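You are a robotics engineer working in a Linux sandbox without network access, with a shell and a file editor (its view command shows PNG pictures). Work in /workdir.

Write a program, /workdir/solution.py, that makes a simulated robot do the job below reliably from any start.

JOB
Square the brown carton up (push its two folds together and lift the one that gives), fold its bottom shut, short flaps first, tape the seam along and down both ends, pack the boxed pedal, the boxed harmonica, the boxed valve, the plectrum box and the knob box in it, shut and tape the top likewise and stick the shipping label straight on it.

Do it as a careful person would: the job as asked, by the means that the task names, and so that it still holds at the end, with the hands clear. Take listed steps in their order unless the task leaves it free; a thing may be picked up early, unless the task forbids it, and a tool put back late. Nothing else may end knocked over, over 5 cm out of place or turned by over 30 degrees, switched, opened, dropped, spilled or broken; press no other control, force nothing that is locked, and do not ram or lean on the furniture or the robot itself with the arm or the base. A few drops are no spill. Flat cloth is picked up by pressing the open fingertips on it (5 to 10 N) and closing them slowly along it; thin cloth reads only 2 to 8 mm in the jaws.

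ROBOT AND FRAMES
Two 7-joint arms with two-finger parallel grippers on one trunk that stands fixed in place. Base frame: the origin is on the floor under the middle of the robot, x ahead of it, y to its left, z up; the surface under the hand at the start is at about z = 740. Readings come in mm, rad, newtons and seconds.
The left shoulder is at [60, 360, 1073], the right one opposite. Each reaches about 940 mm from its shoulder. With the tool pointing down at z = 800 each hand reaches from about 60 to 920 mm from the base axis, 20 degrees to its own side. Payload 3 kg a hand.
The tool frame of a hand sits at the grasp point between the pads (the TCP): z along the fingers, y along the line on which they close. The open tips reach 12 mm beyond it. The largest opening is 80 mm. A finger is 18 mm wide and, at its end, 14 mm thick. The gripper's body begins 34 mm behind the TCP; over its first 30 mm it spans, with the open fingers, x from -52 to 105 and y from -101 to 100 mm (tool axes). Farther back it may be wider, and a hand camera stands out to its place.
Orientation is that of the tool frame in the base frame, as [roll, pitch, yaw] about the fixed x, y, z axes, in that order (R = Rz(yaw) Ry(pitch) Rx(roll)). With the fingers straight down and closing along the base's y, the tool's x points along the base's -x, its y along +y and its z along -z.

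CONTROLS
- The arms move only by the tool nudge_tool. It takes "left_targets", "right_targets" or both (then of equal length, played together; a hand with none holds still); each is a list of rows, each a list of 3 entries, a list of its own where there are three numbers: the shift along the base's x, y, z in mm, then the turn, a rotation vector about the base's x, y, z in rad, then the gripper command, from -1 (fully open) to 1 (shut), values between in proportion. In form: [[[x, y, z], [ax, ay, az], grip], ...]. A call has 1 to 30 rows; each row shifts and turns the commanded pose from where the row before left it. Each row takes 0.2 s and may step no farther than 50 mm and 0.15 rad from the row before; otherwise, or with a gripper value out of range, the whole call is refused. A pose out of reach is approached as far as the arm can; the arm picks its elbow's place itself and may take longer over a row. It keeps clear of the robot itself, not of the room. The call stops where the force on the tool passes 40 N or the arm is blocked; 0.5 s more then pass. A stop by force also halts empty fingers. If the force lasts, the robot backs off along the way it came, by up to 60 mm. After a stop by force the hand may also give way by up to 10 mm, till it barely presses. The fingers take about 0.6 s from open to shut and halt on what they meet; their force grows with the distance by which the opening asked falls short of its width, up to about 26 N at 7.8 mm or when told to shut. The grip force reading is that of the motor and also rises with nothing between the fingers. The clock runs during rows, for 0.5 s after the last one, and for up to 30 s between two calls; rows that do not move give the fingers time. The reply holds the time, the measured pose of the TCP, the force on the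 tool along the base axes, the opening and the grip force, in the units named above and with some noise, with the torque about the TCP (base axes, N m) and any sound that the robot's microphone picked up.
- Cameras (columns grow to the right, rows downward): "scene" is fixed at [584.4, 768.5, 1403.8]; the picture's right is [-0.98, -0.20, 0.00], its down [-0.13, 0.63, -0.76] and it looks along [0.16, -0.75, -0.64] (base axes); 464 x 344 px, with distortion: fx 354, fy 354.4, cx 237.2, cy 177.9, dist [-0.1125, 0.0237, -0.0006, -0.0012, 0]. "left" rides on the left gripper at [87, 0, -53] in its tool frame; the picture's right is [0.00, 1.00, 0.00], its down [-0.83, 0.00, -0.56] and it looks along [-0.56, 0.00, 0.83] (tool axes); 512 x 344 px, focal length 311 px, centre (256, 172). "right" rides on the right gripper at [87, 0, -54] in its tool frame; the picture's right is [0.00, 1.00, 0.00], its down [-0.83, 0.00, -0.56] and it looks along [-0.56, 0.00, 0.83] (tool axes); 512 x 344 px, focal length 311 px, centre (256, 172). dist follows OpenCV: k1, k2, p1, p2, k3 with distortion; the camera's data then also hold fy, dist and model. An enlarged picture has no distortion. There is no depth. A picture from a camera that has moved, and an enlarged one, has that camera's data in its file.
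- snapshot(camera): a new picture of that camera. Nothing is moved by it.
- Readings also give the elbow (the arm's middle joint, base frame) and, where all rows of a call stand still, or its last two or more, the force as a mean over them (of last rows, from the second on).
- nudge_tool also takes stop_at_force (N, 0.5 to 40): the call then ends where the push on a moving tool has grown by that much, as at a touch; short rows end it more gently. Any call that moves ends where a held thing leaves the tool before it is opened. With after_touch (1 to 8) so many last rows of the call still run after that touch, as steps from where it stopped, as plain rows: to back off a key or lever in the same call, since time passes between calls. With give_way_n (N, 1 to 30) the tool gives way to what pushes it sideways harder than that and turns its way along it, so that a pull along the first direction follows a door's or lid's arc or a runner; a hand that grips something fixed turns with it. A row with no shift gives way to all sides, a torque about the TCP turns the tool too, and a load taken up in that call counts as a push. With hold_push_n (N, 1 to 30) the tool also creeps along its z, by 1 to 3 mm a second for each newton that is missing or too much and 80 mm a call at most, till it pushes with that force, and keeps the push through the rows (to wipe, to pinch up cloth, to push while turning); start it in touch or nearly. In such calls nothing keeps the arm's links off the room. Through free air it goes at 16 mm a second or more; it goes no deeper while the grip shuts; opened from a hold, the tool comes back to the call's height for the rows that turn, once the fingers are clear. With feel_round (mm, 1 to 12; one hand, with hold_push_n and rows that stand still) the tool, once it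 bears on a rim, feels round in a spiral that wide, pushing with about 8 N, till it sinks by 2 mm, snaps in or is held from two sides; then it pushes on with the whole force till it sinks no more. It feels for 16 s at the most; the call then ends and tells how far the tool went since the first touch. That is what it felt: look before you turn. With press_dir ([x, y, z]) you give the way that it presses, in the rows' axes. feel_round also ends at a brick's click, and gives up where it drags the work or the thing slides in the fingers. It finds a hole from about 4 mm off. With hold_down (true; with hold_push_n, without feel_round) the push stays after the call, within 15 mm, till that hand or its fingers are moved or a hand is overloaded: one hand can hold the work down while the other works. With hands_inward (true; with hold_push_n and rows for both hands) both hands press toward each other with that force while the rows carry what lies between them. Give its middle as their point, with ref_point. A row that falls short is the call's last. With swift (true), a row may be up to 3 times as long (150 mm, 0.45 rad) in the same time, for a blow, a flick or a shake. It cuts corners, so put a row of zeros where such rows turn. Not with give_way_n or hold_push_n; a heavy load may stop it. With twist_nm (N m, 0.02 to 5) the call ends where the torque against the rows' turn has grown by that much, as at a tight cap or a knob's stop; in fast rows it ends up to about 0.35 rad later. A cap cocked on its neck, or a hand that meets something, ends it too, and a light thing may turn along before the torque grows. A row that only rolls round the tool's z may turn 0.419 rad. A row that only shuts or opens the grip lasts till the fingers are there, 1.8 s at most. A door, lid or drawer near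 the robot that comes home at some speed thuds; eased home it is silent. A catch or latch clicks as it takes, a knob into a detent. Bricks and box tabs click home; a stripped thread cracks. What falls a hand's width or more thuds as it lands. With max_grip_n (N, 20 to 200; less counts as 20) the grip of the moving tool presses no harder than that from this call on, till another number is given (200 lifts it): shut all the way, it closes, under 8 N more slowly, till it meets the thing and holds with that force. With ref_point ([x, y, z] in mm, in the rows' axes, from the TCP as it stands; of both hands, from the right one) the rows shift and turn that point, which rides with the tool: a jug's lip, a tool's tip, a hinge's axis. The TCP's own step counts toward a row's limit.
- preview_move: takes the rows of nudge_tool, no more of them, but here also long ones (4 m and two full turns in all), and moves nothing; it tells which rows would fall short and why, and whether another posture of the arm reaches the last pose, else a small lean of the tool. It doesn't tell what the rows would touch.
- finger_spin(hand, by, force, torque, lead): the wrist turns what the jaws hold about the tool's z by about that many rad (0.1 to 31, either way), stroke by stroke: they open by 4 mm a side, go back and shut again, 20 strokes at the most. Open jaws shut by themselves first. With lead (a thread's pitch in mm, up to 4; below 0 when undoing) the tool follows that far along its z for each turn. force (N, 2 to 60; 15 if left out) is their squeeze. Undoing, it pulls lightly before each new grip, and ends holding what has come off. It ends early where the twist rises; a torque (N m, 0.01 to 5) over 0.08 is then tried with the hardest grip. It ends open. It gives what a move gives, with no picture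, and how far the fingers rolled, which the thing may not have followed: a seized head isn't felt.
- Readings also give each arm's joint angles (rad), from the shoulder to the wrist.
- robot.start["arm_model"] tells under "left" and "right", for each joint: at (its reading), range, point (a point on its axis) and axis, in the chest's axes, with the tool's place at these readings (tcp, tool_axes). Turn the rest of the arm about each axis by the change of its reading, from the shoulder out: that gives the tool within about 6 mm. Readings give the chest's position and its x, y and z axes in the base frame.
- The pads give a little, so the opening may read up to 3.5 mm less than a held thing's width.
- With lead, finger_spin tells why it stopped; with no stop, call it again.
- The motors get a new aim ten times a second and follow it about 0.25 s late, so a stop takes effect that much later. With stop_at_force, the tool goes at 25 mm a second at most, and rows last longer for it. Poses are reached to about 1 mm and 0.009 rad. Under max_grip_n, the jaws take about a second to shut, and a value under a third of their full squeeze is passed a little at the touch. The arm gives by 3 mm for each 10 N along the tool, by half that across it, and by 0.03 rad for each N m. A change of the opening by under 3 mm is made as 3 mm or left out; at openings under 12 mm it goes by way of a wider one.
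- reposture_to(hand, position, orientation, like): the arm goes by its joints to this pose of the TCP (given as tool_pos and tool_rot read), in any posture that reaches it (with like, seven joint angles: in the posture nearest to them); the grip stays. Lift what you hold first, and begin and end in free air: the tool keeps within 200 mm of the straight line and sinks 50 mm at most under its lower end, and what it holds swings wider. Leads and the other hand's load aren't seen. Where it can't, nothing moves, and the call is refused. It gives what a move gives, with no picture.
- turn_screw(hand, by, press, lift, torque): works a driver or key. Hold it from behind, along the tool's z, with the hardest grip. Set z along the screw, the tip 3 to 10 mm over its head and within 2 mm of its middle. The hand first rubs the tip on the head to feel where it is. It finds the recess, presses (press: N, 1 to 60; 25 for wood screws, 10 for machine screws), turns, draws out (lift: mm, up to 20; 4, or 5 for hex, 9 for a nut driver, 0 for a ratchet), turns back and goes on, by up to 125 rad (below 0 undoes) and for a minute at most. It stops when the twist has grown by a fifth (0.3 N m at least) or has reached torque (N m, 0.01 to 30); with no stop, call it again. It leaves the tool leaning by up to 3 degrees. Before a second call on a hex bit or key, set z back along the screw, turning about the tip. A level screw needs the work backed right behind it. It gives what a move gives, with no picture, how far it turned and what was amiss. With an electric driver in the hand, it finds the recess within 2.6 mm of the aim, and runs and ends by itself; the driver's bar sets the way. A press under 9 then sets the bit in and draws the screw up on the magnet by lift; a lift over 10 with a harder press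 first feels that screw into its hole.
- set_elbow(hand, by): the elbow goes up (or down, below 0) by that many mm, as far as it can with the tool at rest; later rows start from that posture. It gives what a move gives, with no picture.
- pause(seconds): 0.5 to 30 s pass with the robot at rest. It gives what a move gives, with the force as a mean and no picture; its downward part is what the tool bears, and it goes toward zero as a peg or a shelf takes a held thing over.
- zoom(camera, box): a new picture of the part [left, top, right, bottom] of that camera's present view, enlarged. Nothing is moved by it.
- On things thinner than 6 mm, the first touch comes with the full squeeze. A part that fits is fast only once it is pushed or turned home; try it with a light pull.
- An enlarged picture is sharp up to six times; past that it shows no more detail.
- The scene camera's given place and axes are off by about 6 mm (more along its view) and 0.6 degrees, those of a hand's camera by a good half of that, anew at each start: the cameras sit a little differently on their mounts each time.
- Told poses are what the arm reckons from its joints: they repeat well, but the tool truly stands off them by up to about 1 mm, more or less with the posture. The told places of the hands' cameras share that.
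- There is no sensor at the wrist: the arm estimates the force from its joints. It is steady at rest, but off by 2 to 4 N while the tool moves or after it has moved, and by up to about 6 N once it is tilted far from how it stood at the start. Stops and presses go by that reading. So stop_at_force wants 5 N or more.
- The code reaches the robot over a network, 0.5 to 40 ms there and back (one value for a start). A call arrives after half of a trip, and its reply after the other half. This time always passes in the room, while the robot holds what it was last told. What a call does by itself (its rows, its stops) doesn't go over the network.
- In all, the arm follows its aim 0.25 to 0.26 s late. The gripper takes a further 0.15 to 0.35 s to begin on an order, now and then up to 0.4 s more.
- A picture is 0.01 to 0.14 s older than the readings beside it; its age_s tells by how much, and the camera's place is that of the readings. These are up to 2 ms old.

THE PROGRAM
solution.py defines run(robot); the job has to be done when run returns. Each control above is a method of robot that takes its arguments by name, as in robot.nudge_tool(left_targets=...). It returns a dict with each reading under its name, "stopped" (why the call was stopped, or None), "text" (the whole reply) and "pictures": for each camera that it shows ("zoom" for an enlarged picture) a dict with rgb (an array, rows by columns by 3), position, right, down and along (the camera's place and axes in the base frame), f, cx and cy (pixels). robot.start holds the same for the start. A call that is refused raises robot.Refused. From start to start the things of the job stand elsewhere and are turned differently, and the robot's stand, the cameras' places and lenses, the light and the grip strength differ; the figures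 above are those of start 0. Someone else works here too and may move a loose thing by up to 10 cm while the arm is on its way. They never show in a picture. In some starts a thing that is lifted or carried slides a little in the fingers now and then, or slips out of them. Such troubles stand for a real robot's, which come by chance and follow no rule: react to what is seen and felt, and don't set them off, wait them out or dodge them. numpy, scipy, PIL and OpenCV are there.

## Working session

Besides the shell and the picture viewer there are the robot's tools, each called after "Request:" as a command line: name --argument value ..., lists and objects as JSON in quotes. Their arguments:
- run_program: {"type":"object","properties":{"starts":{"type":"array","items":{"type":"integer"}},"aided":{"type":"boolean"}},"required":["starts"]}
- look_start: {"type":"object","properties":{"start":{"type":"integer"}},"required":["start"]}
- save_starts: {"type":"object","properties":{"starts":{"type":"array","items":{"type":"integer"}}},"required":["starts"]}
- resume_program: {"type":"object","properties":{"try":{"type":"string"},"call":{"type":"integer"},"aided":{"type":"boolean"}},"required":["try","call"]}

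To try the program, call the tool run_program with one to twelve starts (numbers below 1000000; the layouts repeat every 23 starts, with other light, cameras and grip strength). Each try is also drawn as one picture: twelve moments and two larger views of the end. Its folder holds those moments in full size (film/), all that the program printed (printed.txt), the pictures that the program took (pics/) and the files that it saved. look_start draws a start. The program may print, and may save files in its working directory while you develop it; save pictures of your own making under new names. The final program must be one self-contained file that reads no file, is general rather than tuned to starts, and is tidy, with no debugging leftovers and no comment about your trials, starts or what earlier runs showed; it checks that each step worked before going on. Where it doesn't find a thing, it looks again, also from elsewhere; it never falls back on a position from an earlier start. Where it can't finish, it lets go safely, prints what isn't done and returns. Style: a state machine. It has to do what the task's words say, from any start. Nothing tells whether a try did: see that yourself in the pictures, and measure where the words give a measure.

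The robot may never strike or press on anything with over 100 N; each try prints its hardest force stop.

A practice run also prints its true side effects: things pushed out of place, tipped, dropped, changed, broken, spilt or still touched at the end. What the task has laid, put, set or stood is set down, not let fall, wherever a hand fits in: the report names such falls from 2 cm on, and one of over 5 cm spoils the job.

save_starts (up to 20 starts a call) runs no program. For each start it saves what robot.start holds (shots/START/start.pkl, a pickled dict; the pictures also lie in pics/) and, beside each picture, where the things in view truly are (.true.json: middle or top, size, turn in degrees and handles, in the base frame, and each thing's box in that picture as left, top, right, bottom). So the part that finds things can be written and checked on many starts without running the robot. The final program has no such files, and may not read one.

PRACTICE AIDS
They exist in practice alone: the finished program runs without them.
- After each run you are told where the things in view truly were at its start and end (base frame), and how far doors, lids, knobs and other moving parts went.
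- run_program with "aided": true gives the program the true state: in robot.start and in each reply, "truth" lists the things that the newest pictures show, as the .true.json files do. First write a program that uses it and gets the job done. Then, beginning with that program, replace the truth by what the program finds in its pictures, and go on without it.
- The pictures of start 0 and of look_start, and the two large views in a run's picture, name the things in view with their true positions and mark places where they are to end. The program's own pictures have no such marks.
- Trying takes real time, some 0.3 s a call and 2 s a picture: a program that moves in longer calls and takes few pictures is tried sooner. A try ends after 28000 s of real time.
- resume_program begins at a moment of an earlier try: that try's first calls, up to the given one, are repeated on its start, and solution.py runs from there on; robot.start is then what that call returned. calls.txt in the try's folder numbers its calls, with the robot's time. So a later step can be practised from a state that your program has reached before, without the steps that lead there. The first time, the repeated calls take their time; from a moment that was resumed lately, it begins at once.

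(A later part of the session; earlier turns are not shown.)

```bash
cd /workdir; ls; wc -l src/*; cat src/p1*; cat src/p3*
```

```text
__pycache__
dev
pics
runs
shots
solution.py
src
start0
tmp
   69 src/p1_geometry.py
  117 src/p2_vision.py
  168 src/p3_arms.py
  453 src/p4_things.py
  723 src/p5_job.py
 1530 total
"""Erect, tape, pack and label a carton with two arms.

Lengths are in mm and angles in degrees, in the robot's base frame, unless a name says otherwise.
"""
import functools
import itertools
import math
from collections import Counter
from dataclasses import dataclass, replace

import cv2
import numpy as np
from scipy.optimize import least_squares
from scipy.spatial.transform import Rotation


class Setback(Exception):
    """A step did not have the effect that it should have had."""


class Dropped(Setback):
    """The thing in the hand has slipped out of it."""


# ---------------------------------------------------------------------------- geometry

X, Y, Z = np.eye(3)
DOWN = np.diag([-1.0, 1.0, -1.0])       # tool pointing down, its camera toward the robot
SIDE = {"left": 1, "right": -1}
TABLE = 740.0


def vec(*values):
    return np.array(values, float)


def unit(v):
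    return v / np.linalg.norm(v, axis=-1, keepdims=True)


def sind(angle):
    return math.sin(math.radians(angle))


def cosd(angle):
    return math.cos(math.radians(angle))


def rot(axis, angle):
    return Rotation.from_rotvec(unit(axis) * math.radians(angle)).as_matrix()


def frame(z, x):
    """The orientation with this z axis whose x axis comes nearest to x."""
    z = unit(z)
    y = unit(np.cross(z, x))
    return np.column_stack([np.cross(y, z), y, z])


def wrapped(angle, period):
    """The angle modulo period, centred on zero."""
    return (angle + period / 2) % period - period / 2


def placed(points, pose):
    """Points given in a thing's own frame, with the thing at pose (x, y, yaw)."""
    return points @ rot(Z, pose[2]).T + vec(pose[0], pose[1], 0)


# ---------------------------------------------------------------------------- arms

# Corners of a gripper's body and of its camera, in the tool's frame.
HAND = vec(*itertools.product((-20, 20), (-101, 101), (-34, -100)), *itertools.product((72, 105), (-20, 20), (-52, -86)))


@dataclass(frozen=True)
class Aim:
    """A place, an orientation and an opening for a hand; None leaves it as it is."""
    at: np.ndarray = None
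    axes: np.ndarray = None
    opening: float = None

    def moved(self, shift):
        return replace(self, at=self.at + shift)

    def backed(self, distance):
        return self.moved(-distance * self.axes[:, 2])


def shoulder(hand):
    return vec(60, 360 * SIDE[hand], 1073)


def in_reach(hand, aim, limit=692):
    flange = shoulder(hand) - aim.backed(207).at
    along = flange @ aim.axes[:, 2]
    return math.hypot(along, math.sqrt(flange @ flange - along ** 2) - 88) < limit


def leaned(hand, aim):
    """The aim, with the wrist leaned toward the shoulder as far as is needed to reach it."""
    axis = np.cross(aim.at - shoulder(hand), Z)
    for angle in range(40):
        trial = replace(aim, axes=rot(axis, angle) @ aim.axes)
        if in_reach(hand, trial):
            break
    return trial


def turning(hand, start, end, count):
    """Orientations from start to end, going round the way that the wrist can."""
    def swing_and_twist(axes):
        axis = np.cross(-Z, axes[:, 2])
        swing = unit(axis + 1e-12) * math.atan2(np.linalg.norm(axis), -axes[2, 2])
        rest = Rotation.from_rotvec(-swing).as_matrix() @ axes @ DOWN
        middle = -1.45 * SIDE[hand]
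        return np.r_[swing, middle + wrapped(math.atan2(rest[1, 0], rest[0, 0]) - middle, 2 * math.pi)]

    direct = Rotation.from_matrix(end @ start.T)
    if direct.magnitude() < (0.5 if max(start[2, 2], end[2, 2]) < -0.4 else 2.3):
        return Rotation.from_rotvec(np.outer(np.linspace(0, 1, count + 1), direct.as_rotvec()))
    path = np.linspace(swing_and_twist(start), swing_and_twist(end), count + 1)
    return Rotation.from_rotvec(path[:, :3]) * Rotation.from_rotvec(np.outer(path[:, 3], Z))


def both(aim_for):
    """A stage for both hands from a function of the hand and its side."""
    return {hand: aim_for(hand, side) for hand, side in SIDE.items()}


class Arms:
    """Moves the hands through aims and keeps track of what they were last told."""

    def __init__(self, robot):
        self.robot = robot
        self.reply = robot.start
        self.aim = {hand: self.pose(hand) for hand in SIDE}
        self.heard = ""

    def pose(self, hand):
        axes = Rotation.from_euler("xyz", self.reply[hand + "_tool_rot"]).as_matrix()
        return Aim(vec(*self.reply[hand + "_tool_pos"]), axes, self.reply[hand + "_opening"])

    def force(self, hand):
        return vec(*self.reply[hand + "_force"])

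    def resync(self, hand):
        self.aim[hand] = replace(self.pose(hand), opening=self.aim[hand].opening)

    def rows(self, stages, step, turn):
        """The rows of nudge_tool that lead through the stages, by hand."""
        rows = {hand: [] for stage in stages for hand in stage}
        for stage in stages:
            legs, count = {}, 1
            for hand in rows:
                start = self.aim[hand]
                asked = {name: value for name, value in vars(stage.get(hand, start)).items() if value is not None}
                self.aim[hand] = end = replace(start, **asked)
                legs[hand] = start, end
                path = turning(hand, start.axes, end.axes, 12)
                swing = 12.2 * math.degrees((path[1:] * path[:-1].inv()).magnitude().max())
                count = max(count, math.ceil(math.dist(start.at, end.at) / step), math.ceil(swing / turn))
            for hand, (start, end) in legs.items():
                path = turning(hand, start.axes, end.axes, count)
                grip = float(np.clip(1 - end.opening / 40, -1, 1))
                rows[hand] += [[((end.at - start.at) / count).tolist(), spin.tolist(), grip]
                               for spin in (path[1:] * path[:-1].inv()).as_rotvec()]
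        return rows

    def go(self, *stages, step=45, turn=8, wait=0, strict=True, **options):
        """Go through the stages ({hand: Aim}), step mm and turn degrees a row, then stand for wait rows.

        Returns whether a touch that was asked for ended the move.
        """
        rows = self.rows(list(stages) + [{}] * wait, step, turn)
        for first in range(0, max(map(len, rows.values())), 30):
            targets = {hand + "_targets": own[first:first + 30] for hand, own in rows.items()}
            self.reply = self.robot.nudge_tool(**targets, **options)
            self.heard += "".join(line for line in self.reply["text"].splitlines() if "heard" in line)
            stopped = self.reply["stopped"] or ""
            short = [hand for hand in rows if math.dist(self.pose(hand).at, self.aim[hand].at)
                     > 6 + 0.8 * np.linalg.norm(self.force(hand))]
            if stopped:
                break
        touched = "as was asked" in stopped
        for hand in rows:
            if stopped or hand in short or "hold_push_n" in options:
                self.resync(hand)
        if strict and "left the tool" in stopped:
            raise Dropped(stopped)
        if strict and not touched and (stopped or short and "hold_push_n" not in options):
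            raise Setback(stopped or f"the {short[0]} hand did not get to its aim")
        return touched

    def move(self, hand, *aims, **options):
        return self.go(*({hand: aim} for aim in aims), **options)

    def shift(self, hand, by, **options):
        return self.move(hand, self.aim[hand].moved(by), **options)

    def grip(self, hand, opening):
        """Open or shut the fingers; returns the opening that they came to."""
        self.move(hand, Aim(opening=opening), wait=5)
        return self.pose(hand).opening

    def pause(self, seconds):
        self.reply = self.robot.pause(seconds=seconds)

    def hold_down(self, hand, force, **options):
        self.move(hand, Aim(), wait=5, hold_push_n=force, hold_down=True, **options)

    def lift_off(self, hand, height=45):
        self.shift(hand, height * Z, step=10, strict=False)
        self.resync(hand)

    def park(self, *hands):
        """Raise the hands, bring them to their own sides, and give the arms their usual posture."""
        def raised(hand, aim):
            return leaned(hand, aim.moved(max(0, 1000 - aim.at[2]) * Z))

        rest = both(lambda hand, side: Aim(vec(500, 420 * side, 1080), DOWN, 80))
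        away = [hand for hand in hands or SIDE if math.dist(self.aim[hand].at, rest[hand].at) > 1]
        if away:
            self.go({hand: raised(hand, self.aim[hand]) for hand in away}, {hand: rest[hand] for hand in away},
                    strict=False)
        usual = vec(0, -0.33, 0, 2.4, 0, 1.07, 0)
        for hand in away:
            if np.abs(self.reply[hand + "_joint angles"] - usual).max() > 0.45:
                self.reposture(hand, rest[hand], usual)

    def reposture(self, hand, aim, joints):
        """Go to an aim through free air, in the posture nearest to these joint angles."""
        self.reply = self.robot.reposture_to(hand=hand, position=aim.at.tolist(), like=joints.tolist(),
                                             orientation=Rotation.from_matrix(aim.axes).as_euler("xyz").tolist())
        self.resync(hand)
```

```bash
cd /workdir; cat src/p2*; cat dev/b.py; cat dev/tail2.py
```

```text
# ---------------------------------------------------------------------------- pictures

class View:
    """A hand camera's picture. mount corrects the camera's told place (mm) and axes (degrees)."""

    def __init__(self, picture, mount):
        self.picture = picture
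        self.remount(mount)
        self.log = np.log(picture["rgb"].astype(np.float32) + 10)
        red, green, blue = cv2.split(self.log)
        self.channels = cv2.merge([(red + green + blue) / 3, 2 * (red - green), 2 * (green - blue)])
        self.clear = np.zeros(red.shape, np.float32)       # what the open fingers leave free
        self.clear[3:-3, 3:-3] = 1
        self.clear[int(picture["cy"]) + 90:, np.abs(np.arange(red.shape[1]) - picture["cx"]) > 108] = 0
        self.slopes = {}

    def remount(self, mount):
        told = np.array([self.picture[axis] for axis in ("right", "down", "along")])
        self.eye = self.picture["position"] + mount[:3] @ told
        self.axes = Rotation.from_rotvec(mount[3:], degrees=True).as_matrix() @ told
        self.centre = vec(self.picture["cx"], self.picture["cy"]) - 0.5

    def project(self, points):
        ahead = (points - self.eye) @ self.axes.T
        return ahead[..., :2] / np.maximum(ahead[..., 2:], 1) * self.picture["f"] + self.centre

    def on_level(self, pixels, z):
        """Where the rays through these pixels meet the height z."""
        rays = (pixels - self.centre) / self.picture["f"] @ self.axes[:2] + self.axes[2]
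        return self.eye + rays * (z - self.eye[2]) / rays[..., 2:]

    def sample(self, image, pixels):
        flat = pixels.reshape(-1, 2).astype(np.float32)
        grid = np.pad(flat, ((0, -len(flat) % 256), (0, 0))).reshape(-1, 256, 2)
        values = cv2.remap(image, grid, None, cv2.INTER_LINEAR).reshape(grid.size // 2, -1)
        return values[:len(flat)].reshape(pixels.shape[:-1] + image.shape[2:])

    def shows(self, pixels):
        return self.sample(self.clear, pixels) > 0.9

    def contrast(self, strokes, blur, samples=8):
        """How strong an edge runs along each stroke (a pair of pixels)."""
        if blur not in self.slopes:
            smooth = cv2.GaussianBlur(self.channels, (0, 0), blur)
            self.slopes[blur] = [slope * self.clear[..., None] * blur for slope in np.gradient(smooth, axis=(1, 0))]
        start, end = strokes[..., :1, :], strokes[..., 1:, :]
        pixels = start + (end - start) * ((np.arange(samples) + 0.5) / samples)[:, None]
        across = normals(strokes)
        step = sum(self.sample(slope, pixels).mean(-2) * across[..., i:i + 1]
                   for i, slope in enumerate(self.slopes[blur]))
        return np.linalg.norm(step, axis=-1)


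def normals(strokes):
    along = strokes[..., 1, :] - strokes[..., 0, :]
    return unit(np.stack([-along[..., 1], along[..., 0]], -1) + 1e-9)


def cut_up(edges, length):
    """Edges (pairs of points) cut into pieces of about this length."""
    pieces = []
    for start, end in edges:
        marks = np.linspace(start, end, max(1, round(math.dist(start, end) / length)) + 1)
        pieces += zip(marks, marks[1:])
    return np.array(pieces).reshape(-1, 2, 3)


def search(view, pieces, guess, reach, turn, step=3.0, tries=6):
    """Score and pose (x, y, yaw), within reach and turn of the guess, at which the pieces lie best on edges."""
    radius = np.linalg.norm(pieces[..., :2], axis=-1).max()
    scale = view.picture["f"] / np.linalg.norm(placed(pieces.mean((0, 1)), guess) - view.eye)
    blur = round(max(1.0, 0.5 * step * scale), 1)
    offsets = np.arange(-round(reach / step), round(reach / step) + 1) * step
    shifts = np.array([(guess[0] + x, guess[1] + y, 0) for x in offsets for y in offsets])
    found = []
    for yaw in guess[2] + np.linspace(-turn, turn, 2 * math.ceil(math.radians(turn) * radius / step / 1.4) + 1):
        strokes = view.project(placed(pieces, (0, 0, yaw)) + shifts[:, None, None])
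        scores = np.log(view.contrast(strokes, blur, 3 if step > 3 else 6) + 0.008).mean(-1)
        for _ in range(2):
            best = scores.argmax()
            found.append((scores[best], vec(*shifts[best, :2], yaw)))
            scores[np.linalg.norm(shifts - shifts[best], axis=1) < 3 * step] = -np.inf
    found.sort(key=lambda entry: -entry[0])
    if step <= 1.5:
        return found[0]
    finer = math.degrees(1.5 * step / radius)
    return max((search(view, pieces, pose, step, finer, step / 2, 1) for _, pose in found[:tries]),
               key=lambda entry: entry[0])


def adjust(views, strokes_at, start, spread, reaches=(3, 2, 1.5)):
    """Fit parameters so that strokes_at(parameters), one array for each view, lie on the pictures' edges.

    spread is how far each parameter may be expected to be from start. Returns the parameters and the
    share of the strokes that found an edge.
    """
    values = start
    for reach in reaches:
        shifts = np.linspace(-reach, reach, int(8 * reach) + 1)
        strokes = strokes_at(values)
        strength = np.hstack([view.contrast(own + shifts[:, None, None, None] * normals(own)[:, None], 0.9)
                              for view, own in zip(views, strokes)])
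        shown = np.hstack([view.shows(own).all(-1) for view, own in zip(views, strokes)])
        peak = strength.argmax(0)
        found = shown & (peak > 0) & (peak < len(shifts) - 1) & (strength.max(0) > 0.012)
        across = normals(np.vstack(strokes))
        edge = np.vstack(strokes).mean(1) + shifts[peak, None] * across
        weight = found * np.sqrt(np.minimum(strength.max(0) / 0.06, 1))

        def misses(trial):
            return ((np.vstack(strokes_at(trial)).mean(1) - edge) * across).sum(1)

        values = least_squares(lambda trial: np.r_[weight * misses(trial), 0.3 * (trial - start) / spread],
                               values, loss="soft_l1", f_scale=0.4, x_scale=spread).x
    return values, (found & (np.abs(misses(values)) < 1)).sum() / max(shown.sum(), len(shown) / 2)


"""b.py final | [cheat] [stop=a,b] [resume=runs/x:call] [goto=state] [limit=n]"""
import sys, glob, py_compile
A=dict((a.split('=')+[1])[:2] for a in sys.argv[1:]); parts=[open(f).read().rstrip('\n')+'\n' for f in sorted(glob.glob('/workdir/src/p*.py'))]
s='\n\n'.join(parts); off=s[:s.index(parts[-1])].count('\n')
if 'final' not in A:
    res,base=None,0
    if 'resume' in A:
        r,base=A['resume'].split(':'); base=int(base); res=[l for l in open(f'/workdir/{r}/states.txt') if l.startswith('(%d,'%base)][-1].strip()
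    s+='\nONCE=%r'%('once' in A)
    s+='\nCHEAT=%r; STOP=%r; RESUME=%r; BASE=%d; GOTO=%r; LIMIT=%d; OFFSET=%d\n'%('cheat' in A,A.get('stop','').split(','),res,base,A.get('goto'),int(A.get('limit',1200)),off)+open('/workdir/dev/tail2.py').read()
open('/workdir/solution.py','w').write(s); py_compile.compile('/workdir/solution.py',doraise=True)


# ---- development only
import sys, time
np.set_printoptions(precision=4, suppress=True, linewidth=100000)
array = np.array
class Spy:
    def __init__(s, robot):
        s.r = robot; s.start = robot.start; s.Refused = robot.Refused; s.n = 0; s.truth = {}; s.known = {}; s.pics = []; s.t = 0; s.trace = open('trace.txt', 'w')
    def __getattr__(s, name):
        def call(**kw):
            rep = getattr(s.r, name)(**kw); s.n += 1; s.t = rep.get('time_s', s.t)
            if name == 'snapshot':
                s.pics.append((s.n, kw['camera']))
                for t in rep.get('truth') or []: s.truth[t['name']] = s.known[t['name']] = t
            fr = sys._getframe(1)
            while fr and not isinstance(fr.f_locals.get('self'), Job): fr = fr.f_back
            hands = [h for h in SIDE if h + '_targets' in kw] or list(SIDE)
            extra = [l for l in rep['text'].split('\n') if l.split(':')[0] not in rep and l.strip()]
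            if 'left_tool_pos' in rep and name != 'snapshot':
                print(s.n + BASE, '%.0fs' % s.t, fr and '%s:%d' % (fr.f_code.co_name, fr.f_lineno - OFFSET), name[:3], *['%s%s F%s o%.1f q%s' % (h[0], np.round(rep[h + '_tool_pos']).astype(int), np.round(rep[h + '_force']).astype(int), rep[h + '_opening'], np.round(rep[h + '_joint angles'], 2)) for h in hands], (rep['stopped'] or '')[:100], *[l[:200] for l in extra], file=s.trace, flush=True)
            return rep
        return call
def fmt(v): return ','.join('%.0f' % x if abs(x) >= 10 else '%.1f' % x for x in np.ravel(v))
def true_of(spy, name, args, got):
    T = spy.truth; c = T.get('brown carton')
    if name in ('flat', 'calibrate') and c: return vec(*placed(vec(0, -75, 0), (*c['centre'][:2], c['yaw'] + 90))[:2], c['yaw'] + 90)
    if name == 'gun' and 'red tape gun' in T: g = T['red tape gun']; return vec(*placed(vec(35, 11, 0), (*g['centre'][:2], g['yaw']))[:2], g['yaw'])
    if name in ('label', 'stuck_label') and 'shipping label' in T: g = T['shipping label']; return vec(*g['centre'][:2], wrapped(g['yaw'] + 90, 180))
    if name == 'board' and 'goods board' in T: g = T['goods board']; return vec(*g['centre'][:2], wrapped(g['yaw'] + 90, 180))
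    if name == 'goods' and args[0].name in T: g = T[args[0].name]; return Block(vec(*g['centre']), rot(Z, g['yaw']) @ rot(X, g['tilt'] if g['tilt'] < 30 else 0), args[0].size)
    if name == 'carton' and c:
        k = args[0]; p = vec(*c['centre'])
        if k.stance == 'lying':
            w = [T[n]['now'] for n in ('brown carton left wall',) if n in T] + [180 - T[n]['now'] for n in ('brown carton back wall',) if n in T]
            k = replace(k, yaw=wrapped(c['yaw'] + 90, 180), skew=90 - w[0] if w else k.skew); p = p - 76.75 * sind(k.skew) * k.left
            return replace(k, x=p[0], y=p[1])
        k = replace(k, yaw=k.yaw + wrapped(c['yaw'] - k.yaw, 180)); p = p + k.left * 76.7 * np.sign((k.point(0, 0, 0) - p) @ k.left); k = replace(k, x=p[0], y=p[1]); fl = list(k.flaps)
        for n, t in T.items():
            if 'flap' in n and abs(t['pivot'][2] - k.rim) < 20:
                d = vec(*t['pivot']) - k.point(0, 0, 0); a = vec(*t['axis'])
                fl[(0 if d @ k.near > 0 else 1) if abs(a @ k.left) > .7 else (2 if d @ k.left > 0 else 3)] = t['now']
        return replace(k, flaps=tuple(fl))
def numbers(v):
    if isinstance(v, tuple) and len(v) == 2: v = v[0]
    if isinstance(v, Carton): return vec(v.x, v.y, v.yaw, *(v.flaps if v.stance != 'lying' else ()), v.skew)
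    if isinstance(v, Block): return vec(*v.centre, wrapped(math.degrees(math.atan2(v.axes[1, 0], v.axes[0, 0])), 180), math.degrees(math.acos(min(1, v.axes[2, 2]))))
    return np.ravel(np.array(v, float))
def watch(name):
    inner = getattr(Eyes, name)
    def outer(self, *args):
        spy = self.arms.robot; spy.truth = {}; spy.pics = []; t0 = time.process_time(); before = {k: v.copy() for k, v in self.mount.items()}; got = trouble = None
        try: got = inner(self, *args)
        except Setback as e: trouble = e
        truth = true_of(spy, name, args, got); bad = got is None; text = 'FAIL' if bad else fmt(numbers(got))
        if truth is not None:
            if got is not None:
                err = numbers(got) - numbers(truth)
                if name == 'goods': err[3] = wrapped(err[3], 180)
                bad = np.abs(err).max() > 6; text += ' err ' + fmt(err) if np.abs(err).max() > 2.5 else ''
            else: text += ' true ' + fmt(numbers(truth))
        if name == 'board' and got: text += ' corner ' + fmt(got[1])
        if name not in ('lies_at', 'gun_lies_at') or not got: print('     see', name, args[0].name if 'goods' in name else '', text, 'BAD' * int(bad), '#%d' % (spy.pics[0][0] + BASE) if spy.pics and bad else '')
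        if name != 'table_edge': print(repr(dict(name=name, args=args, pics=spy.pics, mount=before, brown=self.brown, truth=truth, cpu=time.process_time() - t0)).replace('\n', ''), file=VLOG, flush=True)
        if CHEAT and truth is not None and name in ('carton', 'goods', 'stuck_label') and bad: return truth
        if CHEAT and name == 'tape_cover': return 1, 1, 1
        if CHEAT and name.endswith('lies_at'): return True
        if trouble: raise trouble
        return got
    setattr(Eyes, name, outer)
for _n in ('flat', 'calibrate', 'board', 'gun', 'label', 'carton', 'goods', 'tape_cover', 'stuck_label', 'lies_at', 'gun_lies_at'): watch(_n)
STATES = 'survey align square overbend stand turn turn_upright spread_long spread_short fold_short fold_long tidy_gun take_gun tape return_gun check_tape pick stow put_back take_label stick_label press_label'.split()
class Stop(Exception): pass
def log_state(name):
    inner = getattr(Job, name)
    @functools.wraps(inner)
    def outer(self):
        spy = self.arms.robot
        if name in STOP or spy.n > LIMIT: raise Stop
        print('[%d] %.0fs %s' % (spy.n + BASE, spy.t, name))
        d = {k: v for k, v in vars(self).items() if k not in ('arms', 'eyes')}
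        print(repr((spy.n + BASE, name, d, self.eyes.mount, self.eyes.brown, self.arms.aim)).replace('\n', ''), file=SLOG, flush=True)
        return inner(self)
    setattr(Job, name, outer)
for _n in STATES:
    if hasattr(Job, _n): log_state(_n)
def run(robot):
    global VLOG, SLOG
    VLOG, SLOG = open('vision.txt', 'w'), open('states.txt', 'w')
    job = Job(Spy(robot))
    if RESUME:
        _, name, d, job.eyes.mount, job.eyes.brown, job.arms.aim = eval(RESUME); vars(job).update(d); first = [getattr(job, GOTO or name)]; survey = job.survey
        job.survey = lambda: first.pop() if first else survey(); job.survey.__name__ = 'survey'
    if ONCE:
        def recover(state): raise Stop
        job.recover = recover
    try: job.run()
    except Stop: print('stopped for development')
```

```bash
cd /workdir; cat -n src/p4*
```

```text
     1	# ---------------------------------------------------------------------------- the things of the job
     2	
     3	def rectangle(half_x, half_y, z, length):
     4	    corners = [(half_x, half_y, z), (-half_x, half_y, z), (-half_x, -half_y, z), (half_x, -half_y, z)]
     5	    return cut_up(zip(corners, corners[1:] + corners[:1]), length)
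     6	
     7	
     8	def circle(x, y, z, radius, count):
     9	    points = [(x + radius * cosd(angle), y + radius * sind(angle), z) for angle in np.linspace(0, 360, count + 1)]
    10	    return np.array(list(zip(points, points[1:])))
    11	
    12	
    13	def flat_outline(length):
    14	    """Edges and slots of the flat carton about its middle; its folds lie to the left and right."""
    15	    def point(x, y):
    16	        return x, y, np.interp(y, (35, 185), (752.5, 747.3))
    17	
    18	    edges = [(point(-47, 185.3), point(47, 185.3)), (point(-50, -185.7), point(50, -185.7))]
    19	    for sign in (1, -1):
    20	        for hinge, tip, right, left in ((50.5, 126.7, -182.4, 32.8), (47, 122.8, 37.2, 182)):
    21	            edges.append((point(sign * tip, right), point(sign * tip, left)))
    22	            edges += [(point(sign * (hinge + 4), y), point(sign * (tip - 2), y)) for y in (right, left)]
    23	    return cut_up(edges, length)
    24	
    25	
    26	# The tape gun lies on its side; its frame has the roll's hub in the origin and the roller ahead.
    27	GUN_OUTLINE = np.vstack([circle(0, 0, 794, 36.5, 16), circle(0, 0, 794, 54.8, 20),
    28	                         cut_up([((-182, y, 781), (-70, y, 781)) for y in (-16, -37.5)], 20),
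    29	                         [((-187.5, -20, 781), (-187.5, -34, 781))]])
    30	GUN_GRIP = vec(-77, -26.7, 770)
    31	GUN_SLANT = 17.4                        # of the fingers on the handle, so that its tail rests on the hand
    32	ROLLER = vec(-175.5, -33.3, 55.7)       # middle of the gun's roller, in the frame of the tool that holds it
    33	BOARD_LEVEL = 746.0
    34	BENCH_LEVEL = 880.0                     # of the benches at both ends of the table
    35	LABEL_LEVEL = 815.0
    36	LABEL_ASIDE = 36.0                      # of the stuck label's middle from the seam
    37	CORNERS = np.array(list(itertools.product((-0.5, 0.5), repeat=3)))
    38	
    39	# Logarithms of red / green and green / blue, less those of the carton.
    40	COLOURS = {"card": (0.03, 0.05), "pale": (-0.2, -0.28), "red": (0.72, -0.19), "teal": (-0.72, -0.3),
    41	           "yellow": (-0.03, 0.85), "orange": (0.36, 0.6), "blue": (-0.52, -0.78)}
    42	
    43	
    44	@dataclass(frozen=True)
    45	class Goods:
    46	    name: str
    47	    size: tuple
    48	    colour: str
    49	
    50	
    51	GOODS = PEDAL, HARMONICA, VALVE, KNOBS, PLECTRUMS = (
    52	    Goods("boxed pedal", (100, 50, 36), "teal"), Goods("boxed harmonica", (105, 30, 22), "red"),
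    53	    Goods("boxed valve", (72, 26, 26), "yellow"), Goods("knob box", (42, 40, 24), "blue"),
    54	    Goods("plectrum box", (42, 36, 20), "orange"))
    55	
    56	# The goods are stacked in the middle, where the hand fits in and no flap sweeps: toward the near end, to the left, top.
    57	PACKING = {PEDAL: (-1, 10, 790), HARMONICA: (-14, 10, 812), VALVE: (15, 10, 816),
    58	           KNOBS: (0, -12, 838), PLECTRUMS: (0, 33, 838)}
    59	
    60	
    61	@dataclass(frozen=True)
    62	class Block:
    63	    centre: np.ndarray
    64	    axes: np.ndarray
    65	    size: tuple
    66	
    67	    def corners(self):
    68	        return self.centre + CORNERS * self.size @ self.axes.T
    69	
    70	    def pieces(self):
    71	        return self.centre + block_outline(self.size) @ self.axes.T
    72	
    73	    def top(self):
    74	        return self.corners()[:, 2].max()
    75	
    76	    def resting_on(self, levels):
    77	        """The block laid flat on the nearest of the levels, if it all but lies there."""
    78	        z = min((level + self.size[2] / 2 for level in levels), key=lambda z: abs(z - self.centre[2] - 2))
    79	        if abs(z - self.centre[2]) > 8 or self.axes[2, 2] < cosd(12):
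    80	            return self
    81	        return Block(vec(*self.centre[:2], z), frame(Z, x=self.axes[:, 0]), self.size)
    82	
    83	    def hides(self, points, eye):
    84	        start, ray = (points - self.centre) @ self.axes, (eye - points) @ self.axes + 1e-9
    85	        half = vec(*self.size) / 2 - 0.3
    86	        enter, leave = np.sort([(-half - start) / ray, (half - start) / ray], axis=0)
    87	        return np.maximum(enter.max(1), 0) < np.minimum(leave.min(1), 1)
    88	
    89	
    90	@functools.cache
    91	def block_outline(size):
    92	    edges = [(a * size, b * size) for a, b in itertools.combinations(CORNERS, 2) if np.sum(a != b) == 1]
    93	    return cut_up([(a + (b - a) * 0.04, b + (a - b) * 0.04) for a, b in edges if math.dist(a, b) > 10], max(size) / 4)
    94	
    95	
    96	def in_sight(pieces, blocks, eye):
    97	    return ~np.any([block.hides(pieces.mean(1), eye) for block in blocks], axis=0)
    98	
    99	
   100	@dataclass(frozen=True)
   101	class Carton:
   102	    """The opened carton. Its stance is "lying" (open toward the robot), "bottom up" or "upright".
   103	
   104	    flaps are the angles of the near, far, left and right upper flap: 0 upright, 90 shut, below 0 spread.
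   105	    skew is what the corners lack of a right angle.
   106	    """
   107	    x: float
   108	    y: float
   109	    yaw: float
   110	    stance: str
   111	    flaps: tuple = (0, 0, 0, 0)
   112	    skew: float = 0
   113	
   114	    @property
   115	    def near(self):
   116	        return rot(Z, self.yaw) @ -X
   117	
   118	    @property
   119	    def left(self):
   120	        return rot(Z, self.yaw) @ Y
   121	
   122	    @property
   123	    def rim(self):
   124	        return TABLE + (103 if self.stance == "upright" else 177)
   125	
   126	    def point(self, near, left, up):
   127	        """A point given from the middle of the rim."""
   128	        return vec(self.x, self.y, self.rim + up) + near * self.near + left * self.left
   129	
   130	    def on_flap(self, outward, angle, radius, proud):
   131	        """The point radius from the hinge of the flap on the outward side and proud of its middle plane."""
   132	        half, height = (111.75, -4) if abs(outward @ self.near) > 0.7 else (76.7, 0)
   133	        return (self.point(0, 0, height) + outward * (half - radius * sind(angle) + proud * cosd(angle))
   134	                + Z * (radius * cosd(angle) + proud * sind(angle)))
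   135	
   136	    def blocks(self):
   137	        """The four upper flaps, the walls and the lower flaps."""
   138	        axes, middle = rot(Z, self.yaw), self.point(0, 0, -50.5)
   139	        if self.stance == "lying":
   140	            axes, middle[2] = axes @ np.column_stack([-Y, Z, -X]), TABLE + 1.75 + 76.75 * cosd(self.skew)
   141	        across, up = axes @ vec(sind(self.skew), cosd(self.skew), 0), axes[:, 2]
   142	        sides = [(sign * 111.75 * axes[:, 0], across, 150, 47) for sign in (-1, 1)]
   143	        sides += [(sign * 76.75 * across, axes[:, 0], 220, 50.5) for sign in (1, -1)]
   144	        upper, walls, lower = [], [], []
   145	        for (offset, along, width, half), angle in zip(sides, self.flaps):
   146	            outward = unit(offset - along * (offset @ along))
   147	            walls.append(Block(middle + offset, np.column_stack([along, up, outward]), (width, 2 * half, 3.5)))
   148	            for flaps, end, fold in ((upper, up, angle), (lower, -up, 90 if self.stance == "upright" else 0)):
   149	                away = end * cosd(fold) - outward * sind(fold)
   150	                flaps.append(Block(middle + offset + half * end + 38.3 * away,
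   151	                                   np.column_stack([along, away, np.cross(along, away)]), (width - 6, 75, 3.5)))
   152	        return upper + walls + lower
   153	
   154	
   155	# ---------------------------------------------------------------------------- finding them
   156	
   157	def camera_aim(hand, target, distance, tilt, bearing, turn):
   158	    """The aim that puts the camera at distance from target, tilted from above toward bearing.
   159	
   160	    A bearing of 0 is the robot's side and 90 its left; turn is that of the hand about the vertical.
   161	    """
   162	    mounted = np.column_stack([Y, vec(-0.826, 0, -0.5636), vec(-0.5636, 0, 0.826)])
   163	    homeward = unit((shoulder(hand) - target) * vec(1, 1, 0))
   164	    for give in np.arange(0, 1.5, 0.03):
   165	        back = unit(vec(-cosd(bearing) * sind(tilt), sind(bearing) * sind(tilt), cosd(tilt)) + give * homeward)
   166	        camera = frame(-back, x=np.cross(rot(Z, turn) @ X, -back))
   167	        axes = Rotation.from_matrix(camera @ mounted.T).as_matrix()
   168	        aim = Aim(target + distance * back - axes @ vec(87, 0, -53.5), axes, 80)
   169	        if in_reach(hand, aim):
   170	            break
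   171	    return aim
   172	
   173	
   174	def hull_of(pixels):
   175	    return cv2.convexHull(pixels.astype(np.float32))
   176	
   177	
   178	def overlap(hull, pixels):
   179	    """Shared area of a hull and that of the pixels, as a share of the area that they cover."""
   180	    other = hull_of(pixels)
   181	    shared = cv2.intersectConvexConvex(hull, other)[0]
   182	    return shared / (cv2.contourArea(hull) + cv2.contourArea(other) - shared)
   183	
   184	
   185	class Eyes:
   186	    """Finds the things of the job with the hands' cameras."""
   187	
   188	    def __init__(self, arms):
   189	        self.arms = arms
   190	        self.mount = {hand: np.zeros(6) for hand in SIDE}
   191	        self.brown = {}
   192	
   193	    def snap(self, hand):
   194	        self.arms.move(hand, Aim(), wait=2)
   195	        return View(self.arms.robot.snapshot(camera=hand)["pictures"][hand], self.mount[hand])
   196	
   197	    def look(self, hand, target, distance, tilt, bearing, turn):
   198	        aim, now = camera_aim(hand, target, distance, tilt, bearing, turn), self.arms.aim[hand]
   199	        rise = aim.at[2] - now.at[2]
   200	        corner = leaned(hand, now.moved(rise * Z) if rise > 0 else aim.moved(-rise * Z))
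   201	        self.arms.move(hand, *([corner] if min(aim.at[2], now.at[2]) < 1030 else []), aim)
   202	        return self.snap(hand)
   203	
   204	    def fit(self, views, pieces, pose):
   205	        """Pose (x, y, yaw) and support of an outline that lies about at pose."""
   206	        return adjust(views, lambda trial: [view.project(placed(pieces, trial)) for view in views], pose, vec(4, 4, 2))
   207	
   208	    def patches(self, hand, view, colour):
   209	        """Hulls of the patches of one colour."""
   210	        tint = cv2.GaussianBlur(view.channels, (0, 0), 0.8)[..., 1:] / 2 - self.brown[hand]
   211	        nearest = np.linalg.norm(tint[:, :, None] - vec(*COLOURS.values()), axis=-1).argmin(-1)
   212	        mask = ((nearest == list(COLOURS).index(colour)) & (view.channels[..., 0] > 3.2)).astype(np.uint8)
   213	        square = np.ones((2, 2), np.uint8)
   214	        mask = cv2.dilate(cv2.erode(mask, square, anchor=(0, 0)), square, anchor=(1, 1))
   215	        count, labels = cv2.connectedComponents(cv2.dilate(mask, np.ones((3, 3), np.uint8)))
   216	        found = [np.argwhere((labels == label) & (mask > 0))[:, ::-1] for label in range(1, count)]
   217	        return [hull_of(pixels) for pixels in found if len(pixels) > 60]
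   218	
   219	    def flat(self, guess):
   220	        """Pose of the flat carton, looked for around the guess and then to either side of it."""
   221	        for aside in (0, 150, -150):
   222	            view = self.look("left", vec(guess[0], guess[1] + aside, TABLE), 470, 8, 0, -180)
   223	            _, pose = search(view, flat_outline(70), vec(guess[0], guess[1] + aside, 0), 140, 35, 5, 12)
   224	            pose, support = self.fit([view], flat_outline(35), pose)
   225	            if support > 0.5:
   226	                return pose
   227	        raise Setback("the flat carton is not to be seen")
   228	
   229	    def calibrate(self, hand, flat):
   230	        """Learn how a camera sits, and how it sees brown, from three sides of the flat carton."""
   231	        side, middle, pieces = SIDE[hand], vec(flat[0], flat[1], 750), flat_outline(35)
   232	        self.mount[hand] = np.zeros(6)
   233	        views = [self.look(hand, middle - 25 * X, 380, 0, 0, -180 * side),
   234	                 self.look(hand, middle, 420, 25, 70 * side, -90 * side),
   235	                 self.look(hand, middle, 380, 32, 0, 0)]
   236	        corners, seen = rectangle(110, 170, 750, 400)[:, 0], []
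   237	        for view in views:
   238	            pose = search(view, pieces, flat, 15, 2)[1]
   239	
   240	            def strokes(mount):
   241	                view.remount(mount)
   242	                return [view.project(placed(pieces, pose))]
   243	
   244	            mount, support = adjust([view], strokes, np.zeros(6), vec(4, 4, 6, 0.4, 0.4, 0.4), (4, 3, 2, 1.5))
   245	            if support < 0.6:
   246	                raise Setback(f"the {hand} camera does not see the flat carton where it was")
   247	            view.remount(mount)
   248	            seen.append(view.project(placed(corners, pose)))
   249	
   250	        def misses(values):
   251	            for view in views:
   252	                view.remount(values[3:])
   253	            pixels = [view.project(placed(corners, values[:3])) for view in views]
   254	            return np.r_[np.ravel(np.subtract(pixels, seen)), values[3:6] / 4, values[6:] / 0.25]
   255	
   256	        values = least_squares(misses, np.r_[flat, np.zeros(6)]).x
   257	        if np.abs(misses(values)).max() > 4:
   258	            raise Setback("the flat carton moved between two pictures")
   259	        self.mount[hand] = values[3:]
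   260	        spots = placed(vec(*itertools.product(range(-40, 41, 5), range(-120, 121, 5), [750])), flat)
   261	        self.brown[hand] = np.median(views[0].sample(views[0].channels, views[0].project(spots)), axis=0)[1:] / 2
   262	        return values[:3]
   263	
   264	    def board(self, flat):
   265	        """Pose of the board with the goods, to the left of the flat carton, and of the table's corner beside it."""
   266	        rim = np.vstack([rectangle(155, 85, 749, 50), rectangle(151, 81, 749, 50)])
   267	        edges = cut_up([((0, -4, TABLE), (0, -250, TABLE)), ((4, 0, TABLE), (190, 0, TABLE))], 25)
   268	        for bearing in (0, 90, -60):
   269	            guess = vec(flat[0] + 25, flat[1] + 320, 0)
   270	            view = self.look("left", vec(*guess[:2], TABLE), 430, 14, bearing, -90)
   271	            board, support = self.fit([view], rim, search(view, rim, guess, 110, 20, 4, 12)[1])
   272	            corner, backing = self.fit([view], edges, search(view, edges, vec(board[0] - 200, board[1] + 150, 0), 70, 4, 4)[1])
   273	            if min(support, backing) > 0.4:
   274	                return board, corner
   275	        raise Setback("the goods board is not to be seen near the table's corner")
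   276	
   277	    def gun(self, guess):
   278	        """Pose of the tape gun, which has to lie on its side."""
   279	        for aside, distance in ((0, 330), (0, 480), (180, 480), (-120, 480)):
   280	            view = self.look("right", vec(guess[0] - 40, guess[1] + aside, 780), distance, 12, 0, 90)
   281	            for hull in self.patches("right", view, "red"):
   282	                spots = view.on_level(hull[:, 0], 794)[:, :2].astype(np.float32)
   283	                (x, y), radius = cv2.minEnclosingCircle(spots)
   284	                if 28 < radius < 48 and cv2.contourArea(spots) > 2.2 * radius ** 2:
   285	                    pose, support = self.fit([view], GUN_OUTLINE, search(view, GUN_OUTLINE, vec(x, y, 0), 6, 180)[1])
   286	                    if support > 0.6:
   287	                        return vec(pose[0], pose[1], wrapped(pose[2], 360))
   288	        raise Setback("the tape gun is not to be seen lying on the table")
   289	
   290	    def gun_lies_at(self, pose):
   291	        """Whether the right camera, from where it is, shows the gun's hub in its place."""
   292	        view = self.snap("right")
   293	        hub = view.project(placed(circle(0, 0, 794, 36.5, 16)[:, 0], pose))
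   294	        return any(overlap(hull, hub) > 0.6 for hull in self.patches("right", view, "red"))
   295	
   296	    def label(self, guess, distance):
   297	        """Pose of the label on its feeder; its free end points back along its x."""
   298	        outline = rectangle(57, 38, LABEL_LEVEL, 25)
   299	        for further, bearing in ((0, 40), (100, 0), (200, 80)):
   300	            view = self.look("right", vec(*guess[:2], LABEL_LEVEL), distance + further, 18, bearing, 90)
   301	            rough = search(view, outline, vec(guess[0], guess[1], 0), 140, 50, 4, 12)[1]
   302	            pose, support = self.fit([view], outline, rough)
   303	            if support > 0.45:
   304	                return pose
   305	        raise Setback("the label is not to be seen on its feeder")
   306	
   307	    def stuck_label(self, carton):
   308	        """Pose of the label on the shut carton."""
   309	        outline, guess = rectangle(57, 38, carton.rim + 2, 25), vec(*carton.point(0, LABEL_ASIDE, 0)[:2], carton.yaw)
   310	        for tilt, bearing in ((10, 90), (30, 0)):
   311	            view = self.look("left", vec(*guess[:2], carton.rim), 280, tilt, bearing, -90)
   312	            pose, support = self.fit([view], outline, search(view, outline, guess, 30, 15)[1])
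   313	            if support > 0.5:
   314	                return pose
   315	        raise Setback("the label is not to be seen on the carton")
   316	
   317	    def carton(self, guess):
   318	        """The opened carton, with the angles of its flaps and corners."""
   319	        middle = vec(guess.x, guess.y, 830 if guess.stance == "lying" else guess.rim - 20)
   320	        for distance, bearing, reach, turn in ((380, 40, 21, 6), (450, 10, 120, 30), (450, 70, 120, 90)):
   321	            views = [self.look("left", middle, distance, 10, 90, -90),
   322	                     self.look("left", middle, distance, 45, bearing, -bearing)]
   323	            carton, support = fit_carton(views, guess, reach, turn)
   324	            if support > 0.5:
   325	                return carton
   326	        raise Setback("the carton is not to be seen as it should stand")
   327	
   328	    def goods(self, item, places):
   329	        """The block that an item fills; it is looked for at each of the places in turn."""
   330	        for place, tilt in itertools.chain(zip(places, itertools.repeat(18)), zip(places, itertools.repeat(50))):
   331	            first = self.look("left", place, 380, tilt, 0, 0)
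   332	            for hull in self.likely(first, item, place):
   333	                spot = first.on_level(hull[:, 0].mean(0), place[2])
   334	                second = self.look("left", spot, 230 if spot[2] < 775 else 260, 18, 90, -90)
   335	                for other in self.likely(second, item, spot):
   336	                    block = fit_goods([first, second], [hull, other], item, spot)
   337	                    if block:
   338	                        return block
   339	        raise Setback(f"the {item.name} is not to be seen")
   340	
   341	    def lies_at(self, item, block):
   342	        """Whether the left camera, from where it is, shows an item in its place."""
   343	        view = self.snap("left")
   344	        corners = view.project(block.corners())
   345	        return any(overlap(hull, pixels) > 0.7 for hull in self.patches("left", view, item.colour)
   346	                   for pixels in (corners, corners[1::2]))
   347	
   348	    def likely(self, view, item, place):
   349	        """Up to two patches that have an item's colour and about its size, the nearest to the place first."""
   350	        found = []
   351	        for hull in self.patches("left", view, item.colour):
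   352	            spots = view.on_level(hull[:, 0], place[2]).astype(np.float32)
   353	            if 0.3 < cv2.contourArea(spots[:, :2].copy()) / (item.size[0] * item.size[1]) < 3.5:
   354	                found.append((math.dist(spots.mean(0), place), hull))
   355	        return [hull for _, hull in sorted(found, key=lambda entry: entry[0])[:2]]
   356	
   357	    def tape_cover(self, carton):
   358	        """The shares of the seam, and of the way down the near and the far end, that show tape."""
   359	        def share(view, spots):
   360	            blue = view.sample(cv2.blur(view.channels[..., 2], (3, 3)) / 2, view.project(
   361	                spots[:, None] + vec(-55, -12, 12, 55)[:, None] * carton.left))
   362	            return float(np.mean(blue[:, 1:3].min(1) - blue[:, ::3].mean(1) > 0.12))
   363	
   364	        above = self.look("left", carton.point(40, 0, 0), 330, 40, 0, 0)
   365	        beyond = self.look("left", carton.point(-113, 0, -25), 260, 62, 125, -125)
   366	        return (share(above, np.linspace(carton.point(-108, 0, 2), carton.point(108, 0, 2), 36)),
   367	                share(above, np.linspace(carton.point(113.5, 0, -6), carton.point(113.5, 0, -50), 12)),
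   368	                share(beyond, np.linspace(carton.point(-113.5, 0, -6), carton.point(-113.5, 0, -50), 12)))
   369	
   370	
   371	def fit_carton(views, guess, reach, turn):
   372	    """The carton as two pictures show it, and the support for that."""
   373	    def visible(view, carton, parts=slice(None)):
   374	        blocks = carton.blocks()
   375	        pieces = np.vstack([block.pieces() for block in blocks[parts]])
   376	        return pieces, in_sight(pieces, blocks, view.eye)
   377	
   378	    def evidence(carton, parts=slice(None)):
   379	        total = 0
   380	        for view in views:
   381	            pieces, sight = visible(view, carton, parts)
   382	            strokes = view.project(pieces)
   383	            sight &= view.shows(strokes).all(-1)
   384	            total += np.log((view.contrast(strokes, 1.2) + 0.008) / 0.03)[sight].sum()
   385	        return total
   386	
   387	    def with_flap(carton, index, angle):
   388	        return replace(carton, flaps=carton.flaps[:index] + (angle,) + carton.flaps[index + 1:])
   389	
   390	    def slid(carton, view, reach, turn):
   391	        pieces, sight = visible(view, carton)
   392	        pieces = placed(pieces[sight] - vec(carton.x, carton.y, 0), (0, 0, -carton.yaw))
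   393	        x, y, yaw = search(view, pieces[::1 if reach < 30 else 2], vec(carton.x, carton.y, carton.yaw), reach, turn,
   394	                           3 if reach < 30 else 6)[1]
   395	        return replace(carton, x=x, y=y, yaw=yaw)
   396	
   397	    def bent(carton):
   398	        if carton.stance == "lying":
   399	            return max((replace(carton, skew=skew) for skew in round(carton.skew) + np.arange(-20, 21, 2)), key=evidence)
   400	        for index in (2, 3, 0, 1):
   401	            carton = max((with_flap(carton, index, angle) for angle in np.arange(-75, 100, 2.5)),
   402	                         key=lambda trial: evidence(trial, slice(index, index + 1)))
   403	        return carton
   404	
   405	    carton = max((bent(slid(guess, view, reach, turn)) for view in views), key=evidence)
   406	    carton = bent(slid(carton, views[0], 6, 2))
   407	    sights = [visible(view, carton)[1] for view in views]
   408	
   409	    def carton_at(values):
   410	        return Carton(*values[:3], carton.stance, tuple(values[3:7]), values[7])
   411	
   412	    def strokes(values):
   413	        pieces = np.vstack([block.pieces() for block in carton_at(values).blocks()])
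   414	        return [view.project(pieces[sight]) for view, sight in zip(views, sights)]
   415	
   416	    values, support = adjust(views, strokes, vec(carton.x, carton.y, carton.yaw, *carton.flaps, carton.skew),
   417	                             vec(3, 3, 1, 3, 3, 3, 3, 2), (2, 1.5))
   418	    return carton_at(values), support
   419	
   420	
   421	def fit_goods(views, hulls, item, place):
   422	    """The block that a patch in each of two pictures shows, or None where the two disagree."""
   423	    ways = vec(*((cosd(angle), sind(angle)) for angle in range(0, 360, 10))).T
   424	    extents = np.hstack([(hull[:, 0] @ ways).max(0) + 0.5 for hull in hulls])
   425	    spots = views[-1].on_level(hulls[-1][:, 0], place[2])[:, :2].astype(np.float32)
   426	    (x, y), sides, yaw = cv2.minAreaRect(spots)
   427	    yaw += 90 * (sides[0] < sides[1])
   428	
   429	    def block_at(values, size):
   430	        return Block(values[:3], Rotation.from_euler("xyz", values[3:], degrees=True).as_matrix(), size)
   431	
   432	    def misses(values, size):
   433	        """A patch holds the lit top, and may hold the shaded sides."""
   434	        reach = np.hstack([view.project(block_at(values, size).corners()) @ ways for view in views])
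   435	        top, whole = reach[1::2].max(0), reach.max(0)
   436	        return np.r_[extents - np.clip(extents, top, whole), 0.05 * (extents - top), values[3:5]]
   437	
   438	    def refined(size):
   439	        fit = min((least_squares(misses, vec(x, y, place[2], 0, 0, yaw + aside), args=(size,), loss="soft_l1")
   440	                   for aside in (0, 90)), key=lambda trial: trial.cost)
   441	        lid = rectangle(size[0] / 2, size[1] / 2, size[2] / 2, max(size) / 5)
   442	
   443	        def strokes(values):
   444	            block = block_at(values, size)
   445	            return [view.project(block.centre + lid @ block.axes.T) for view in views]
   446	
   447	        values, support = adjust(views, strokes, fit.x, vec(2, 2, 2, 0.2, 0.2, 2), (3, 2))
   448	        return support - np.abs(misses(values, size)).mean() / 2, block_at(values, size)
   449	
   450	    long, wide, high = item.size
   451	    score, block = max(map(refined, {(long, wide, high), (long, high, wide), (wide, high, long)}),
   452	                       key=lambda entry: entry[0])
   453	    return block if score > 0.2 else None
```

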